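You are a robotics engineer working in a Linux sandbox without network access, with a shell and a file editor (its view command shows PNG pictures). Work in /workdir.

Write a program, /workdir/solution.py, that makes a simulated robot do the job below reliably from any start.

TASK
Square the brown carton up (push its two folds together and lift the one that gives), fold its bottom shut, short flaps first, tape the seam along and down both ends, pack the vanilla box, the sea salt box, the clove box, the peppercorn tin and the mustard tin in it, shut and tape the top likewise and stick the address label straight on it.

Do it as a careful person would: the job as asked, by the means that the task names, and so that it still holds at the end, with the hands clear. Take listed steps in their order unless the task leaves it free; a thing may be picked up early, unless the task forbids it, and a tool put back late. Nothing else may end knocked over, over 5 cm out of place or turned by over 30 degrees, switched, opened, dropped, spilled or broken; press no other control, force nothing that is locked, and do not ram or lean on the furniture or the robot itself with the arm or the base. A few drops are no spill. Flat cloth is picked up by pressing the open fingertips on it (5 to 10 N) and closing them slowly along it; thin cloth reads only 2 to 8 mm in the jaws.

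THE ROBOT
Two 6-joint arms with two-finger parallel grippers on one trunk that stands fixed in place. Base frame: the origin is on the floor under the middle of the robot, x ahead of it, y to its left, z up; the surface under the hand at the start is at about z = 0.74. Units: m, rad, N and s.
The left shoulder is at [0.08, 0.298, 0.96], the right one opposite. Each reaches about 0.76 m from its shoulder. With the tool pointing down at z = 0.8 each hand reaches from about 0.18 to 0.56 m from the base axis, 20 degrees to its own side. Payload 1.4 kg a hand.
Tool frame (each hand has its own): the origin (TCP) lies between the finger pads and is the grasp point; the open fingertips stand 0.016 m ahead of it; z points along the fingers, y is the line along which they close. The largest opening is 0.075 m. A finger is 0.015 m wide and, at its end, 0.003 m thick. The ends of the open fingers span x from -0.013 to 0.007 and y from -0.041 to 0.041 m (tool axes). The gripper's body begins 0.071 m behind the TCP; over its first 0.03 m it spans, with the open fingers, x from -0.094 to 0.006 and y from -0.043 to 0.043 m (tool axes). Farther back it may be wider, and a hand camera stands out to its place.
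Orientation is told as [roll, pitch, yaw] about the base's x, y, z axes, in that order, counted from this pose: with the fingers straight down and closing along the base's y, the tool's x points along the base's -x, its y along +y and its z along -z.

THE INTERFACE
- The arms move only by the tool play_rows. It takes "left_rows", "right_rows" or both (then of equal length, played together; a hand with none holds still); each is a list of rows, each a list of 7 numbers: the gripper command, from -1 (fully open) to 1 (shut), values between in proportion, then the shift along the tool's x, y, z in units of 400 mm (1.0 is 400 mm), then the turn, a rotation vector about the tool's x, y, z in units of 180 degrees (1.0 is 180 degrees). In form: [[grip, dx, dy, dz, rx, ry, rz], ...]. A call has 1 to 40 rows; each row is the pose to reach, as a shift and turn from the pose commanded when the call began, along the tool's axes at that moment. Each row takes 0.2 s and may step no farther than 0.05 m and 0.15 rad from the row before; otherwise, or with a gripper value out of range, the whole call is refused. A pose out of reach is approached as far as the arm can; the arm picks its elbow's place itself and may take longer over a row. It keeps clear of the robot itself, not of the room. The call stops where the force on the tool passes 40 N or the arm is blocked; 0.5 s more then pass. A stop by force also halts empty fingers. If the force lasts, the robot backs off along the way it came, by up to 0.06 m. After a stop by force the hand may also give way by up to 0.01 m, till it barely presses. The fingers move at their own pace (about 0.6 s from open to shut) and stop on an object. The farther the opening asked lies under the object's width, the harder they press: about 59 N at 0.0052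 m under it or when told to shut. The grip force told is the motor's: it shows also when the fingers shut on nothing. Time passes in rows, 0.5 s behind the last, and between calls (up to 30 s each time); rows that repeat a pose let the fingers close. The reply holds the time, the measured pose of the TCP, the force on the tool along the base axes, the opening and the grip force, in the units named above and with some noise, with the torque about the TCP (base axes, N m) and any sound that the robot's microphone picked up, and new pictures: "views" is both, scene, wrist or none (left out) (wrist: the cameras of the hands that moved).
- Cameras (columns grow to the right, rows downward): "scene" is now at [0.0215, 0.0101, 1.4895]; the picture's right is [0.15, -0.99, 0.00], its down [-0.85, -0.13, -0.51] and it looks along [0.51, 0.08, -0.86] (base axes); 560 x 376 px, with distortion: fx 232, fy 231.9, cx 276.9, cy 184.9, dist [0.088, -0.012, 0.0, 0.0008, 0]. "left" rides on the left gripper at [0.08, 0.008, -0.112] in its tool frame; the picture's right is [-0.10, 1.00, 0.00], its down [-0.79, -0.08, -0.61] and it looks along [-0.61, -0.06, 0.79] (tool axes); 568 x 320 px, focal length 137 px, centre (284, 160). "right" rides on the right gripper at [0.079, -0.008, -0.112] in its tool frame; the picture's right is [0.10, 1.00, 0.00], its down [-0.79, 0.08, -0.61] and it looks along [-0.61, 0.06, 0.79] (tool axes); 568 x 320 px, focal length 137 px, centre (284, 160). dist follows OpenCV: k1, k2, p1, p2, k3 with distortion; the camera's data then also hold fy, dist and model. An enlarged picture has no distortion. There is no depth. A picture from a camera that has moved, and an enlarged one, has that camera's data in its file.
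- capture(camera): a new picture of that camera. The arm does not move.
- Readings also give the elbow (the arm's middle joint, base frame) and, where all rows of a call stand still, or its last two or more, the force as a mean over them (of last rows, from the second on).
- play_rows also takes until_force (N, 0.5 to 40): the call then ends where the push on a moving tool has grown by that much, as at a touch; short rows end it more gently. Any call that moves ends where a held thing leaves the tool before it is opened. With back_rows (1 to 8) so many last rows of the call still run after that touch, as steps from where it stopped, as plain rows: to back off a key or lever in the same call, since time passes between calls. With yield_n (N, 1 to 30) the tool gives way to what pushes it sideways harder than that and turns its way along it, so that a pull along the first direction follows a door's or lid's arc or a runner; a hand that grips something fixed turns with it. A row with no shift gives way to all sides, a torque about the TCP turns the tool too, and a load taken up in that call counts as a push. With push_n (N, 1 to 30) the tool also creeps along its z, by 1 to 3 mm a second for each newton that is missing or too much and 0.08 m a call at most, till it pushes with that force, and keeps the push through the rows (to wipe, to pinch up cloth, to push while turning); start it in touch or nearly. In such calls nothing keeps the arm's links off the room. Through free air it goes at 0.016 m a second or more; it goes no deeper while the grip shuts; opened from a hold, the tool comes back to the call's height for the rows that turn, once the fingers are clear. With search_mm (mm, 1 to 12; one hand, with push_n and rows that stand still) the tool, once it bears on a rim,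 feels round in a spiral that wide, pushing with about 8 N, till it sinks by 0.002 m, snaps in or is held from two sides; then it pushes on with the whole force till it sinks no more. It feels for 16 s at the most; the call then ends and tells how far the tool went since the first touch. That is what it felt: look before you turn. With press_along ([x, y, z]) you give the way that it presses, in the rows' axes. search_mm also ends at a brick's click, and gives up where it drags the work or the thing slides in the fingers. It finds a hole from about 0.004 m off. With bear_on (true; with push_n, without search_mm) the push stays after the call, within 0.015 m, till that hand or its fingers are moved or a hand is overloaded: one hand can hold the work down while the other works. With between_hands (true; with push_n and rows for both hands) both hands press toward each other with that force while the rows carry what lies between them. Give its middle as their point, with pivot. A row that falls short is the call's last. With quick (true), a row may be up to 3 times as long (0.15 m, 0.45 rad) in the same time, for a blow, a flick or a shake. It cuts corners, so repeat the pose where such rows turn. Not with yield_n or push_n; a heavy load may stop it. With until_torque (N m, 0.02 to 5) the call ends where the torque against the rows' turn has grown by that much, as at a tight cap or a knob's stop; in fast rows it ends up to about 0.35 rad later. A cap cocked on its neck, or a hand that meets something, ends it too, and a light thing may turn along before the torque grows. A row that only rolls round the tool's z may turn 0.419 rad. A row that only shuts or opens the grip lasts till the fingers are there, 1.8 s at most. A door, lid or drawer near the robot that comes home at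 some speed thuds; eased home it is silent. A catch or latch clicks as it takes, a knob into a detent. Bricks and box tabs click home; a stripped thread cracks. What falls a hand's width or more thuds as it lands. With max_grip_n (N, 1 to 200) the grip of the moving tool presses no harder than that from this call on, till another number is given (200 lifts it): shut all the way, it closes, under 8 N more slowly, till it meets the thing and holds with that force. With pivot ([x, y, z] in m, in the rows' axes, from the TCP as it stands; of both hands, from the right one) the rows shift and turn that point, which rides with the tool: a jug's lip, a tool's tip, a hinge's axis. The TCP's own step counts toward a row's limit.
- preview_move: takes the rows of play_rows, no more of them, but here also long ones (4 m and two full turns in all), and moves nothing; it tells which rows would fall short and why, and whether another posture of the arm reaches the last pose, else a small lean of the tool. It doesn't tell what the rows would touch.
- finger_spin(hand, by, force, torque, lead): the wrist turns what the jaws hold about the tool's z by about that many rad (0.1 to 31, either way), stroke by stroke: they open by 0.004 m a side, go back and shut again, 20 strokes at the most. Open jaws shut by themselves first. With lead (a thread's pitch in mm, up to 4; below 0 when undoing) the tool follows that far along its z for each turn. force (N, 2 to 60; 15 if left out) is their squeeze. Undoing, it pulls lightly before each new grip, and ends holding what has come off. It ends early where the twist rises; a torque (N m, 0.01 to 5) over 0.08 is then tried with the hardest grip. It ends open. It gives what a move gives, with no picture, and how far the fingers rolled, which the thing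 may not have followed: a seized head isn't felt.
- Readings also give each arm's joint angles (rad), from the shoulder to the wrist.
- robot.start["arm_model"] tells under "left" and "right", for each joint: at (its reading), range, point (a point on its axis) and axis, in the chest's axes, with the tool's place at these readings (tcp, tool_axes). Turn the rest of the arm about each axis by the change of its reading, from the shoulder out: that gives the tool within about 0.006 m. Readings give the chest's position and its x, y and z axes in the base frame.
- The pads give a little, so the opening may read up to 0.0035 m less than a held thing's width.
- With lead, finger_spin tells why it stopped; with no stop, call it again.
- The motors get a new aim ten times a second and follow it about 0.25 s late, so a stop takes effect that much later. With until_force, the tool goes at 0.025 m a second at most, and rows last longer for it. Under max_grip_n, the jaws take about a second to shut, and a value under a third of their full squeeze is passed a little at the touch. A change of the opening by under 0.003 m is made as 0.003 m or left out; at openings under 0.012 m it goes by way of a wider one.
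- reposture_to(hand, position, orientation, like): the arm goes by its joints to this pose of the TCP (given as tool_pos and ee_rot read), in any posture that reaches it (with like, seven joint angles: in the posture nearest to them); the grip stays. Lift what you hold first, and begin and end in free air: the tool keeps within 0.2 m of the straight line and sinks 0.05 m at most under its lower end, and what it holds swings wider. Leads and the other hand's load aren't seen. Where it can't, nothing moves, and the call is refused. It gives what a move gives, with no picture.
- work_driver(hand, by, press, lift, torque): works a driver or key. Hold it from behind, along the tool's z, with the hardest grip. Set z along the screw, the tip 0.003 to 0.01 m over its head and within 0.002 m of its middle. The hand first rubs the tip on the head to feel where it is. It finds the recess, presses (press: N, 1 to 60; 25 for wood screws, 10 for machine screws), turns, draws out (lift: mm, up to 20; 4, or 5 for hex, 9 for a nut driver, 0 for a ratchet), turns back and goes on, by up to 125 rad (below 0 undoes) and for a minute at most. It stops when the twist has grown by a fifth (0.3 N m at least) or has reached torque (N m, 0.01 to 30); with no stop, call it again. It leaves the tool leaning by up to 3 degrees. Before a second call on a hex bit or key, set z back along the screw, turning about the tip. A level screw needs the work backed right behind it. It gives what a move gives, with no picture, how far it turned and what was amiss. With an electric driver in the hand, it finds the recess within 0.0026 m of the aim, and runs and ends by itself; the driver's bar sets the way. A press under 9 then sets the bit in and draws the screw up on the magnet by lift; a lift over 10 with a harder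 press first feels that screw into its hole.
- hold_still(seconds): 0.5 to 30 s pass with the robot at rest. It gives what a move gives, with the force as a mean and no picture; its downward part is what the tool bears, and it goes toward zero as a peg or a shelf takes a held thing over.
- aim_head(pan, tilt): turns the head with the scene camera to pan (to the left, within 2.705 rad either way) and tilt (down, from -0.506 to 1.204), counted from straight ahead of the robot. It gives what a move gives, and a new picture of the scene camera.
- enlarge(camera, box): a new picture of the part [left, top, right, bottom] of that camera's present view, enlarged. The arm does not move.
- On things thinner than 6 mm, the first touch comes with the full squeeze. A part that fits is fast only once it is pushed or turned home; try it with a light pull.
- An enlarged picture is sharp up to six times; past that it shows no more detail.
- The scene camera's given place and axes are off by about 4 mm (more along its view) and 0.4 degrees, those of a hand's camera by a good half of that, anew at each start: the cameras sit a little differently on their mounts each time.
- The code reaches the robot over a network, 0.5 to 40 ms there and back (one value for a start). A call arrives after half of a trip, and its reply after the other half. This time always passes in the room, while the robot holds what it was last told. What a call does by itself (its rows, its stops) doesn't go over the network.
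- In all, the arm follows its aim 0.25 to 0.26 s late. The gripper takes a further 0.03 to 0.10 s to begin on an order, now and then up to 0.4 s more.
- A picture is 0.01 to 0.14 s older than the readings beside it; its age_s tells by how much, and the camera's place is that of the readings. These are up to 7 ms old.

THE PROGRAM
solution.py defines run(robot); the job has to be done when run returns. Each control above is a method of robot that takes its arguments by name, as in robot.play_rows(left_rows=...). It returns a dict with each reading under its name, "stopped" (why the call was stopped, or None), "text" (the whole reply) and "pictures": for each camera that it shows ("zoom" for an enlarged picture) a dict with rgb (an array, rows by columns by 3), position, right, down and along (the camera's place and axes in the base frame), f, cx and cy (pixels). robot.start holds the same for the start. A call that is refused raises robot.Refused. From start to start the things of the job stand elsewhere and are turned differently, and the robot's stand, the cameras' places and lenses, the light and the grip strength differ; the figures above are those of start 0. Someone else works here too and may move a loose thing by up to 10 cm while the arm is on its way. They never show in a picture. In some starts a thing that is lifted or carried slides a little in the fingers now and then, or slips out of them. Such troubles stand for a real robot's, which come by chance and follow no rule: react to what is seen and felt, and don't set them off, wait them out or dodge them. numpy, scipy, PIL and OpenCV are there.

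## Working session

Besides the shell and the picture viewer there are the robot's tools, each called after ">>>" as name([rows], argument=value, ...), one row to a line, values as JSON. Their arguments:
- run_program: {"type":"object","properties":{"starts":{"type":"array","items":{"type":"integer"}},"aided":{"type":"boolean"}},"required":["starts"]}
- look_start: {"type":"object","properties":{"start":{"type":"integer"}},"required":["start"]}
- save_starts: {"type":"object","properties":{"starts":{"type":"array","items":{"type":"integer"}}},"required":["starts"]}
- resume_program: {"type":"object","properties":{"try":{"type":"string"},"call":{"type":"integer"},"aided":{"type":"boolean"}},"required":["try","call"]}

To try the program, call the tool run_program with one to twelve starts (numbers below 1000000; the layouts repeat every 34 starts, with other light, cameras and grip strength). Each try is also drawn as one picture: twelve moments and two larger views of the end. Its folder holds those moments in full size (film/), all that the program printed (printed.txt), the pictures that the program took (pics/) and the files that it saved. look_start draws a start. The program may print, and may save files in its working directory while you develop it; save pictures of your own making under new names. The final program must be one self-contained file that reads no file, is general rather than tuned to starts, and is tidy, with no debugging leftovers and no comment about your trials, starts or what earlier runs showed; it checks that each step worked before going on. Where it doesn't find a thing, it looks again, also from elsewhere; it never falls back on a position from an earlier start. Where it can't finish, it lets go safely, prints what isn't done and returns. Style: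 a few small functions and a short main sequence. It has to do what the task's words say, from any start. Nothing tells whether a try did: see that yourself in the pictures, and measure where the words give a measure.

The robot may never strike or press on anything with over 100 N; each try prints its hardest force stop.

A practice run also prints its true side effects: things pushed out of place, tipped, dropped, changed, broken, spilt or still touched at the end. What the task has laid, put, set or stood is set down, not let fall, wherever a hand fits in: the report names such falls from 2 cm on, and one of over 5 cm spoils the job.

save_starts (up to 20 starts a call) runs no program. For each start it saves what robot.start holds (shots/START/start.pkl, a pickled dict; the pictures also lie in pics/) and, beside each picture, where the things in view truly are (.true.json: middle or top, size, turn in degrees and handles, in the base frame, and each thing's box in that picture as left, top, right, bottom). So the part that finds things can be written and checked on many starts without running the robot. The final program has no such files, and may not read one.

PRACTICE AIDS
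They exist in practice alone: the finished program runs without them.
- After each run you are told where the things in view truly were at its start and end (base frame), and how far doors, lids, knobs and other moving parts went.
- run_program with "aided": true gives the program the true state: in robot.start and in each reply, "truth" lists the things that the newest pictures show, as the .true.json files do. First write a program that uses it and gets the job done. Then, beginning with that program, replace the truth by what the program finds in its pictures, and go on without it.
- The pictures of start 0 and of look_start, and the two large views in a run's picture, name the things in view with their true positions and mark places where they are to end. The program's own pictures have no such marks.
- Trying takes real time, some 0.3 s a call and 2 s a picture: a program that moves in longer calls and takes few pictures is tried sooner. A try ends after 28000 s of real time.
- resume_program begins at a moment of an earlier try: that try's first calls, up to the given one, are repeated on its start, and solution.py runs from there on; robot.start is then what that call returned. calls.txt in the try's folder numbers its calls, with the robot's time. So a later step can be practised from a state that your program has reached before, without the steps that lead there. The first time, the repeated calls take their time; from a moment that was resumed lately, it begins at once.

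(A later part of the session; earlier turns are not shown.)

```bash
cd /workdir; ls; wc src/*.py
```

```text
__pycache__
all.sh
cal_fit.pkl
cal_sets.pkl
dry.py
e1.py
e2.py
e3.py
e4.py
ed.py
far.py
kin.py
lay.py
layouts.pkl
lib0.py
lib1.py
maps.py
mk.sh
mklay.py
mont.py
mv.sh
old
pics
rect.py
rep.py
runs
s1.py
shots
solution.py
src
start0
t.py
t0.py
t1.py
t2.py
t3.py
t4.py
t5.py
t6.py
tab.py
tape.sh
top.sh
tp.py
vis.py
vis0.py
   300   1728  13079 src/a_motion.py
   144   1202   8151 src/b_space.py
   230   1630  12343 src/c_sight.py
   149    935   7017 src/d_things.py
   154    960   8587 src/e_bench.py
    88    574   4998 src/f_survey.py
   194   1440  10950 src/g_items.py
   248   2026  15095 src/h_carton.py
   157   1034   8485 src/i_flaps.py
   189   1271  10229 src/j_tape.py
   115    886   6621 src/k_label.py
   102    366   3763 src/l_main.py
   170   1538  11695 src/z_dev.py
  2240  15590 121013 total
```

```bash
cd /workdir; cat src/a_motion.py src/b_space.py
```

```text
import copy
import itertools
import re

import cv2
import numpy as np
from scipy import ndimage
from scipy.spatial.transform import Rotation

X, Y, Z = np.eye(3)
DEG = np.pi / 180
DOWN = np.diag([-1.0, 1.0, -1.0])
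OPEN, SHUT = 0.075, 0.0
TABLE = 0.74


class Failed(Exception):
    """A step that could not be done."""


class Lost(Failed):
    """A thing that is nowhere to be seen."""


class Stopped(Failed):
    """A move that the robot broke off."""


# ---------------------------------------------------------------- geometry

def vec(*values):
    return np.array(values, float)


def unit(v):
    return v / np.linalg.norm(v, axis=-1, keepdims=True)


def turn(axis, angle):
    """Rotation matrices about a unit axis, by angles in radians."""
    k = np.cross(np.eye(3), axis)
    angle = np.asarray(angle, float)[..., None, None]
    return np.eye(3) + np.sin(angle) * k + (1 - np.cos(angle)) * (k @ k)


def rx(degrees):
    return turn(X, np.multiply(degrees, DEG))


def ry(degrees):
    return turn(Y, np.multiply(degrees, DEG))


def rz(degrees):
    return turn(Z, np.multiply(degrees, DEG))


def rotvec(R):
    return Rotation.from_matrix(R).as_rotvec()


def apply(R, v):
    return (R @ np.asarray(v, float)[..., None])[..., 0]


def grid(*axes):
    """All combinations of some values, one to a row."""
    return np.stack(np.meshgrid(*axes, indexing='ij'), -1).reshape(-1, len(axes)).astype(float)


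def attitude(yaw, lean, roll=0):
    """Tool axes with the fingers leaning from straight down toward yaw, and rolled about themselves."""
    return rz(yaw) @ ry(np.negative(lean)) @ DOWN @ rz(roll)


def wrap(degrees, period=360):
    return (degrees + period / 2) % period - period / 2


# ---------------------------------------------------------------- arms

LINKS = np.array([[0.02, 0, 0], [0, 0, 0.264], [-0.06, 0, 0.245], [0, 0, 0.074], [0, 0, 0], [0.044, 0, 0.1663]])
AXES = (Z, Y, Y, Y, X, Z)
LOW = vec(-2.0, -1.53, 0.4, -1.535, -1.535, -2.059)
HIGH = vec(2.0, 2.05, 3.05, 1.535, 1.535, 2.059)
STIFFNESS = vec(80, 80, 80, 10, 10, 10)
STICTION = vec(0.008, 0.012, 0.006, 0.006, 0.005, 0.005)


def forward(base, q):
    """Tool place and axes, and the joints' places and axes, for joint angles q (..., 6)."""
    p, R, places, axes = np.broadcast_to(base, q.shape[:-1] + (3,)), np.eye(3), [], []
    for i, (axis, link) in enumerate(zip(AXES, LINKS)):
        R = R @ turn(axis, q[..., i])
        places.append(p)
        axes.append(R @ axis)
        p = p + R @ link
    return p, R, np.stack(places, -2), np.stack(axes, -2)


def inverse(base, p, R, offset=0.0):
    """Joint angles for tool poses, and how far (rad) they stay inside their limits."""
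    wrist = p - R @ LINKS[5] - base
    q1 = np.arctan2(wrist[..., 1], wrist[..., 0])
    M = turn(Z, -q1) @ R
    pitch = np.arctan2(M[..., 0, 2], M[..., 2, 2])
    r = np.hypot(wrist[..., 0], wrist[..., 1]) - LINKS[0, 0] - LINKS[3, 2] * np.sin(pitch)
    z = wrist[..., 2] - LINKS[3, 2] * np.cos(pitch)
    upper, fore = np.linalg.norm(LINKS[1:3], axis=1)
    cosine = (r * r + z * z - upper ** 2 - fore ** 2) / (2 * upper * fore)
    elbow = np.arccos(np.clip(cosine, -1, 1))
    q2 = np.arctan2(r, z) - np.arctan2(fore * np.sin(elbow), upper + fore * np.cos(elbow))
    q3 = elbow - np.arctan2(LINKS[2, 0], LINKS[2, 2])
    q4 = wrap(pitch - q2 - q3, 2 * np.pi)
    q5 = np.arcsin(np.clip(-M[..., 1, 2], -1, 1))
    q = np.stack([q1, q2, q3, q4, q5, np.arctan2(M[..., 1, 0], M[..., 1, 1])], -1)
    return q, np.minimum(np.minimum(q - offset - LOW, HIGH - q + offset).min(-1), 3 * (1 - cosine) - 0.04)


class Hand:
    """One arm: where it is, where it is meant to be, and the command that makes up for its softness."""

    def __init__(self, side, reading):
        self.side, self.sign = side, 1 if side == 'left' else -1
        self.base = self.seat = vec(0.06, 0.3 * self.sign, 0.96)
        self.offset = np.zeros(6)
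        self.tip, self.push, self.opening = np.zeros(3), np.zeros(3), OPEN
        self.mass, self.centre, self.load = 0.0, np.zeros(3), np.zeros((0, 4))
        self.bias, self.heading = np.zeros(6), np.zeros(6)
        self.read(reading)
        self.goal = self.command = self.q

    def read(self, reading):
        R = Rotation.from_euler('xyz', reading[self.side + '_ee_rot']).as_matrix() @ DOWN
        self.q = inverse(self.seat, np.array(reading[self.side + '_tool_pos']), R)[0] + self.offset
        self.width = reading[self.side + '_width']

    def correct(self, shift, offset):
        """Take into account how far the arm's base and joints truly lie from their readings."""
        self.q, self.goal, self.command = (q + offset - self.offset for q in (self.q, self.goal, self.command))
        self.base, self.offset = self.seat + shift, offset

    def told(self, q):
        """The tool's pose as the robot reads it."""
        return forward(self.seat, q - self.offset)[:2]

    def pose(self, q=None):
        """Place of the working point (tip), and the tool's axes."""
        p, R = forward(self.base, self.q if q is None else q)[:2]
        return p + R @ self.tip, R

    def solve(self, p, R):
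        return inverse(self.base, p - R @ self.tip, R, self.offset)

    def give(self, q, point, force):
        """How far a force at a point of the tool bends the joints."""
        p, R, places, axes = forward(self.base, q)
        return apply(np.cross(axes, (p + R @ point)[..., None, :] - places), force) / STIFFNESS

    def aim(self, q, push, heading):
        """The command under which the arm rests at q and pushes with that force."""
        lead = self.give(q, self.centre, 9.81 * self.mass * Z) + self.give(q, self.tip, push)
        return np.clip(q + lead + self.bias + 0.7 * STICTION * heading, LOW + self.offset + 0.005, HIGH + self.offset - 0.005)

    def lag(self):
        """How far the tip is from where it is meant to be."""
        return np.linalg.norm(self.pose(self.goal)[0] - self.pose()[0])


def way(p=None, R=None, **more):
    """A waypoint: tip place p and axes R, or joint angles q; opening, push (N) and rows are optional."""
    return dict(p=p, R=R, **more)


class Body:
    """Moves the two hands through waypoints."""

    def __init__(self, robot):
        self.robot, self.heard = robot, ''
        self.left, self.right = self.hands = Hand('left', robot.start), Hand('right', robot.start)

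    def note(self, reply):
        for hand in self.hands:
            hand.read(reply)
        self.heard += reply['text'] + '\n'
        return reply

    def sounds(self):
        return ' '.join(line for line in self.heard.splitlines() if line.startswith('heard'))

    def wait(self, seconds):
        for passed in range(0, seconds, 30):
            self.note(self.robot.hold_still(seconds=min(30, seconds - passed)))

    def steps(self, hand, start, point, count):
        """Joint angles, pushes and openings on the way from one state to a waypoint."""
        q0, push0, opening = start
        t = np.arange(1, count + 1)[:, None] / count
        if 'q' in point:
            q = q0 + t * (point['q'] - q0)
        else:
            (p0, R0), (p1, R1) = hand.pose(q0), self.end(hand, q0, point)
            q, margin = hand.solve(p0 + t * (p1 - p0), Rotation.from_rotvec(t * rotvec(R1 @ R0.T)).as_matrix() @ R0)
            if margin.min() < -0.02:
                raise Failed('the %s hand cannot reach %s' % (hand.side, p1.round(3)))
        pushes = push0 + t * (np.asarray(point.get('push', push0)) - push0)
        return [(a, b, point.get('opening', opening)) for a, b in zip(q, pushes)]

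    @staticmethod
    def end(hand, q0, point):
        p, R = hand.pose(point.get('q', q0))
        return (p if point['p'] is None else np.asarray(point['p'], float)), (R if point['R'] is None else point['R'])

    def rows_needed(self, hand, start, point, speed):
        (p0, R0), (p1, R1) = hand.pose(start[0]), self.end(hand, start[0], point)
        swing = np.abs(point['q'] - start[0]).max() if 'q' in point else 0
        angle = max(swing, np.linalg.norm(rotvec(R1 @ R0.T)))
        change = np.linalg.norm(point.get('push', start[1]) - start[1])
        rows = max(np.linalg.norm(p1 - p0) / (0.2 * speed), angle / min(0.12, 0.05 + speed), change / 3)
        return max(int(np.ceil(rows - 1e-6)), point.get('rows', 1))

    def move(self, routes, speed=0.2, **options):
        """Take each hand through its waypoints, in step with the other."""
        routes = {h: r if isinstance(r, list) else [r] for h, r in routes.items()}
        states = {h: [(h.goal, h.push, h.opening)] for h in routes}
        for i in range(max(map(len, routes.values()))):
            points = {h: r[i] if i < len(r) else way() for h, r in routes.items()}
            count = max(self.rows_needed(h, states[h][-1], points[h], speed) for h in routes)
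            for h in routes:
                states[h] += self.steps(h, states[h][-1], points[h], count)
        frames = [{h: (h.command, h.heading, *states[h][0]) for h in routes}]
        for i in range(1, len(next(iter(states.values())))):
            frame = {}
            for h in routes:
                q, push, opening = states[h][i]
                heading = np.clip(frames[-1][h][1] + (q - states[h][i - 1][0]) / 0.006, -1, 1)
                frame[h] = (h.aim(q, push, heading), heading, q, push, opening)
            frames += self.fill(frames[-1], frame)
        self.play(frames[1:], **options)

    @staticmethod
    def fill(before, after):
        """The frames that lead to the next one within the step limits of a row."""
        count = 1
        for h in after:
            (p0, R0), (p1, R1) = h.told(before[h][0]), h.told(after[h][0])
            count = max(count, int(max(np.linalg.norm(p1 - p0) / 0.046, np.linalg.norm(rotvec(R1 @ R0.T)) / 0.135)) + 1)
        return [{h: (before[h][0] + (after[h][0] - before[h][0]) * k / count, *after[h][1:]) for h in after}
                for k in range(1, count + 1)]

    def send(self, frames, **options):
        """Play as many frames as fit in one call; gives the reply and how many were played."""
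        rows = {}
        for h in frames[0]:
            (p0, R0), (p, R) = h.told(h.command), h.told(np.array([f[h][0] for f in frames]))
            grip = [1 - 2 * min(f[h][4], OPEN) / OPEN for f in frames]
            rows[h.side + '_rows'] = np.column_stack([grip, (p - p0) @ R0 / 0.4, rotvec(R0.T @ R) / np.pi])
        far = np.any([(np.abs(r[:, 1:4]).max(1) > 0.98) | (np.linalg.norm(r[:, 4:], axis=1) > 0.9) for r in rows.values()], 0)
        count = int(np.argmax(far)) if far.any() else len(far)
        reply = self.note(self.robot.play_rows(**{name: r[:count].tolist() for name, r in rows.items()}, **options))
        row = re.search(r'in row (\d+)', reply['stopped'] or '')
        return reply, min(int(row[1]), count) if row else count

    def play(self, frames, stalls=3, **options):
        """Play frames. A stop ends them, unless an arm only stalled near its course: then both take up their loads again and go on."""
        while frames:
            reply, count = self.send(frames[:40], **options)
            for h, state in frames[count - 1].items():
                h.command, h.heading, h.goal, h.push, h.opening = state
            frames, stopped = frames[count:], reply['stopped'] or ''
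            halted = [h for h in self.hands if stopped or h.side + ' hand out of reach' in reply['text']]
            stalled = stalls and 'blocked;' in stopped and all(h.lag() < 0.03 + 0.05 * h.mass for h in halted)
            again = {h: (h.aim(h.q, h.push, h.heading), h.heading, h.q, h.push, h.opening) for h in halted}
            for h in halted:
                h.command, h.goal, h.push = h.q, h.q, np.zeros(3)
            if stalled:
                stalls -= 1
                self.play(self.fill({h: (h.q,) for h in halted}, again), stalls)
                frames = frames and self.fill({h: (h.command,) for h in halted}, frames[0]) + frames[1:]
            elif halted:
                raise Stopped(stopped or 'a hand is out of reach')

    def settle(self, *hands):
        """In free air: learn how far the joints rest off their aim, and go to the aim once more."""
        routes = {}
        for h in hands:
            h.bias = h.bias + h.command - h.aim(h.q, h.push, h.heading)
            routes[h], h.goal = way(q=h.goal, rows=2), h.q
        self.move(routes)

    def track(self, routes, most=6.0, free=np.eye(3), give_up=1.0):
        """Like move, but after each waypoint push harder, by `most` N at the most, toward where a hand lags."""
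        extra = {h: np.zeros(3) for h in routes}
        for points in zip(*routes.values()):
            self.move({h: dict(point, push=point['push'] + extra[h]) for h, point in zip(routes, points)}, 0.08)
            for h in routes:
                if h.lag() > give_up:
                    raise Failed('the %s hand is held up' % h.side)
                extra[h] = extra[h] + 160 * free @ (h.pose(h.goal)[0] - h.pose()[0])
                extra[h] *= min(1, most / (np.linalg.norm(extra[h]) + 1e-9))


# ---------------------------------------------------------------- shapes and clearance

LENGTH, WIDTH, HEIGHT, FLAP, BOARD = 0.21, 0.15, 0.101, 0.075, 0.0035


def block(centre, R, size):
    """A box as one row of numbers: centre, half sizes and axes."""
    return np.concatenate([centre, np.divide(size, 2), np.ravel(R)])


TRUNK = [block(vec(0, 0, 0.7), np.eye(3), (0.355, 0.915, 0.405)), block(vec(-0.005, 0, 1.25), np.eye(3), (0.1, 0.1, 0.7)),
         *(block(vec(0.07, y, 0.94), np.eye(3), (0.13, 0.14, 0.13)) for y in (-0.3, 0.3))]
MOTOR = np.array([[-0.035, 0, 0, 0.032]] + [[*rx(angle) @ vec(-0.059, 0.021, 0), 0.012] for angle in range(0, 360, 45)])


def hand_spheres(opening, sign):
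    """Spheres (x, y, z, radius) that outline a hand, in its tool frame."""
    spheres = []
    for z in np.arange(0.014, -0.07, -0.012):
        back = np.interp(z, [-0.071, -0.05, -0.02, 0.016], [-0.094, -0.065, -0.035, -0.013])
        thick = np.interp(z, [-0.06, -0.004, 0.016], [0.024, 0.006, 0.003])
        for x in np.linspace(back + 0.002, 0.005, int((0.007 - back) / 0.022) + 2):
            for y in {0.002, max(0.002, thick - 0.002)} if x > 0 or x < back + 0.003 else {thick / 2}:
                spheres += [(x, side * (opening / 2 + y), z, 0.002) for side in (1, -1)]
    spheres += [(x, y, -0.082, 0.012) for x in np.linspace(-0.083, -0.005, 5) for y in np.linspace(-0.032, 0.032, 4)]
    spheres += [(-0.044, 0, z, 0.031) for z in (-0.105, -0.125, -0.145)] + [(-0.044, 0, -0.17, 0.038)]
    spheres += [(x, 0.006 * sign, -0.115, 0.009) for x in np.arange(-0.005, 0.07, 0.015)]
    return np.array(spheres + [(0.08, 0.008 * sign, -0.112, 0.018)])


def arm_spheres(hand, q, opening):
    """Centres (..., n, 3) and radii of the spheres that outline the forearm, the wrist with its motor, the hand and its load."""
    p, R, joints, axes = forward(hand.base, q)
    own = np.vstack([hand_spheres(opening, hand.sign), hand.load])
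    elbow, wrist, knuckle = joints[..., 2:3, :], joints[..., 3:4, :], joints[..., 4:5, :]
    motor = knuckle + MOTOR[:, :3] @ np.stack([axes[..., 4, :], axes[..., 3, :], np.cross(axes[..., 4, :], axes[..., 3, :])], -2)
    links = [elbow + np.linspace(0, 1, 7)[:, None] * (wrist - elbow), (wrist + knuckle) / 2, motor]
    centres = np.concatenate(links + [p[..., None, :] + own[:, :3] @ np.swapaxes(R, -1, -2)], -2)
    return centres, np.concatenate([np.full(8, 0.042), MOTOR[:, 3], own[:, 3]])


def distance(points, box):
    """Signed distance of points from a box."""
    d = np.abs((points - box[:3]) @ box[6:].reshape(3, 3)) - box[3:6]
    return np.linalg.norm(np.maximum(d, 0), axis=-1) + np.minimum(d.max(-1), 0)


def gaps(hand, q, opening, boxes, spare=0.0):
    """The gap between the arm and each box; what lies within spare of the tip is left out."""
    centres, radii = arm_spheres(hand, q, opening)
    if spare:
        tip = hand.pose(q)[0][..., None, :]
        reach = np.linalg.norm(centres - tip, axis=-1).reshape(-1, len(radii))[0]
        centres, radii = centres[..., reach > spare, :], radii[reach > spare]
    return np.stack([(distance(centres, box) - radii).min(-1) for box in boxes], -1)


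def clearance(hand, q, opening, boxes, spare=0.0):
    """The least gap to the boxes; the trunk's boxes have their margin built in, so its gap counts for more."""
    room = gaps(hand, q, opening, [*TRUNK, *boxes], spare)
    return np.minimum(3 * room[..., :len(TRUNK)].min(-1) + 0.006, room[..., len(TRUNK):].min(-1))


def rate(hand, places, axes, opening, boxes, spare=0.0):
    """How good some paths (path, step) of the tip are, by their room and reach. Under zero they are too tight."""
    q, margin = hand.solve(places, axes)
    margin = margin.min(-1)
    score, fit = np.full(len(q), -99.0), margin > 0.01
    if fit.any():
        room = clearance(hand, q[fit], opening, boxes, spare).min(-1)
        score[fit] = 100 * np.minimum(room, 0.02) + 200 * np.minimum(room - 0.004, 0) + 6 * np.minimum(margin[fit], 0.25)
    return score


def suited(hand, points, opening, boxes, swings=(0,), leans=(0,), rolls=(0,)):
    """Waypoints with the tool swung, leaned and rolled by as little as leaves it room and reach."""
    g = grid(swings, leans, rolls)
    axes = rz(g[:, :1]) @ np.array([point['R'] for point in points]) @ ry(-g[:, 1:2]) @ rz(g[:, 2:])
    score = rate(hand, np.array([point['p'] for point in points]), axes, opening, boxes, 0.03) - ((g / 20) ** 2).sum(1)
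    return [dict(point, R=R) for point, R in zip(points, axes[score.argmax()])]


def beyond(hand, y):
    """An obstacle that keeps a hand to its own side of the table's width at y."""
    return block(vec(0.45, y - 0.15 * hand.sign, 1.04), np.eye(3), (1, 0.33, 0.6))


def carton_panels(centre, R, shear=90, low=(0, 0, 0, 0), high=(0, 0, 0, 0)):
    """Walls and flaps of the carton. Its axes run along the length, across and up; the walls
    come in the order -y, +x, +y, -x, and the flaps' angles count inward from straight."""
    side = WIDTH * vec(np.cos(shear * DEG), np.sin(shear * DEG), 0)
    corners = np.array([0 * X, LENGTH * X, LENGTH * X + side, side]) - (LENGTH * X + WIDTH * Y) / 2
    panels = []
    for i in range(4):
        a, b = corners[i], corners[(i + 1) % 4]
        run, span = unit(b - a), np.linalg.norm(b - a)
        inward = np.cross(Z, run)
        middle = (a + b) / 2 - inward * BOARD / 2
        panels.append(block(centre + R @ middle, R @ np.column_stack([run, inward, Z]), (span, BOARD, HEIGHT)))
        for up, angle in ((-1, low[i]), (1, high[i])):
            out = up * Z * np.cos(angle * DEG) + inward * np.sin(angle * DEG)
            at = middle + up * Z * (HEIGHT / 2 - BOARD * (i % 2)) + out * FLAP / 2
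            panels.append(block(centre + R @ at, R @ np.column_stack([run, np.cross(out, run), out]), (span - 0.006, BOARD, FLAP)))
    return panels


def route(hand, target, boxes, opening):
    """Joint angles to pass through on a short, free way to the target."""
    def squeeze(path):
        q = np.vstack([np.linspace(a, b, int(np.abs(b - a).max() / 0.05) + 2) for a, b in zip(path, path[1:])])
        rough = (wanted - gaps(hand, q[2::4], opening, boxes)).max(initial=-1)
        return rough if rough > best[0] else (wanted - gaps(hand, q, opening, boxes)).max()

    def backed(q):
        p, R = hand.pose(q)
        shifts = np.array([up * Z - back * R[:, 2] for up in (0, 0.04, 0.08, 0.14) for back in (0, 0.04, 0.09)])
        vias, margin = hand.solve(p + shifts, R)
        return vias[margin > -0.02]

    start = hand.goal
    least = gaps(hand, np.array([start, target]), opening, boxes).min(0)
    wanted = np.minimum(0.025, least - 0.25 * np.abs(least) - 0.002)
    chance, best = np.random.default_rng(0), (0.008, None)
    ends = [(a, b) for a in [start, *backed(start)] for b in [target, *backed(target)]]
    for spread in (0, 0.15, 0.3, 0.5):
        vias = np.mean(ends, 1) + spread * (chance.normal(size=(len(ends), 6)) - vec(0, 1, 0, 0, 0, 0))
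        paths = [np.array([start, a, np.clip(via, LOW + 0.05, HIGH - 0.05), b, target]) for (a, b), via in zip(ends, vias)]
        for path in sorted(paths, key=lambda path: np.linalg.norm(np.diff(path, axis=0), axis=1).sum()):
            if best[0] > 0:
                best = min(best, (squeeze(path), path), key=lambda tried: tried[0])
    if best[1] is None:
        raise Failed('the %s hand finds no free way' % hand.side)
    return [b for a, b in zip(best[1], best[1][1:]) if np.abs(b - a).max() > 1e-4] or [target]


def arm_boxes(hand):
    """A few boxes round an arm, for the other arm to keep away from."""
    p, R, joints, axes = forward(hand.base, hand.goal)
    boxes = [block(p + R @ vec(-0.044, 0, -0.125), R, (0.13, 0.12, 0.19)), block(p + R @ vec(-0.015, 0, -0.015), R, (0.05, hand.opening + 0.03, 0.06)),
             block(p + R @ vec(0.04, 0, -0.112), R, (0.11, 0.04, 0.04)), block(joints[4] - 0.04 * axes[4], R, (0.07, 0.06, 0.06))]
    boxes += [block(s[:3] @ R.T + p, R, 2 * s[3] * np.ones(3)) for s in hand.load]
    return boxes + [block(joints[2] + t * (joints[3] - joints[2]), np.eye(3), (0.1, 0.1, 0.1)) for t in np.linspace(0, 1, 4)]
```

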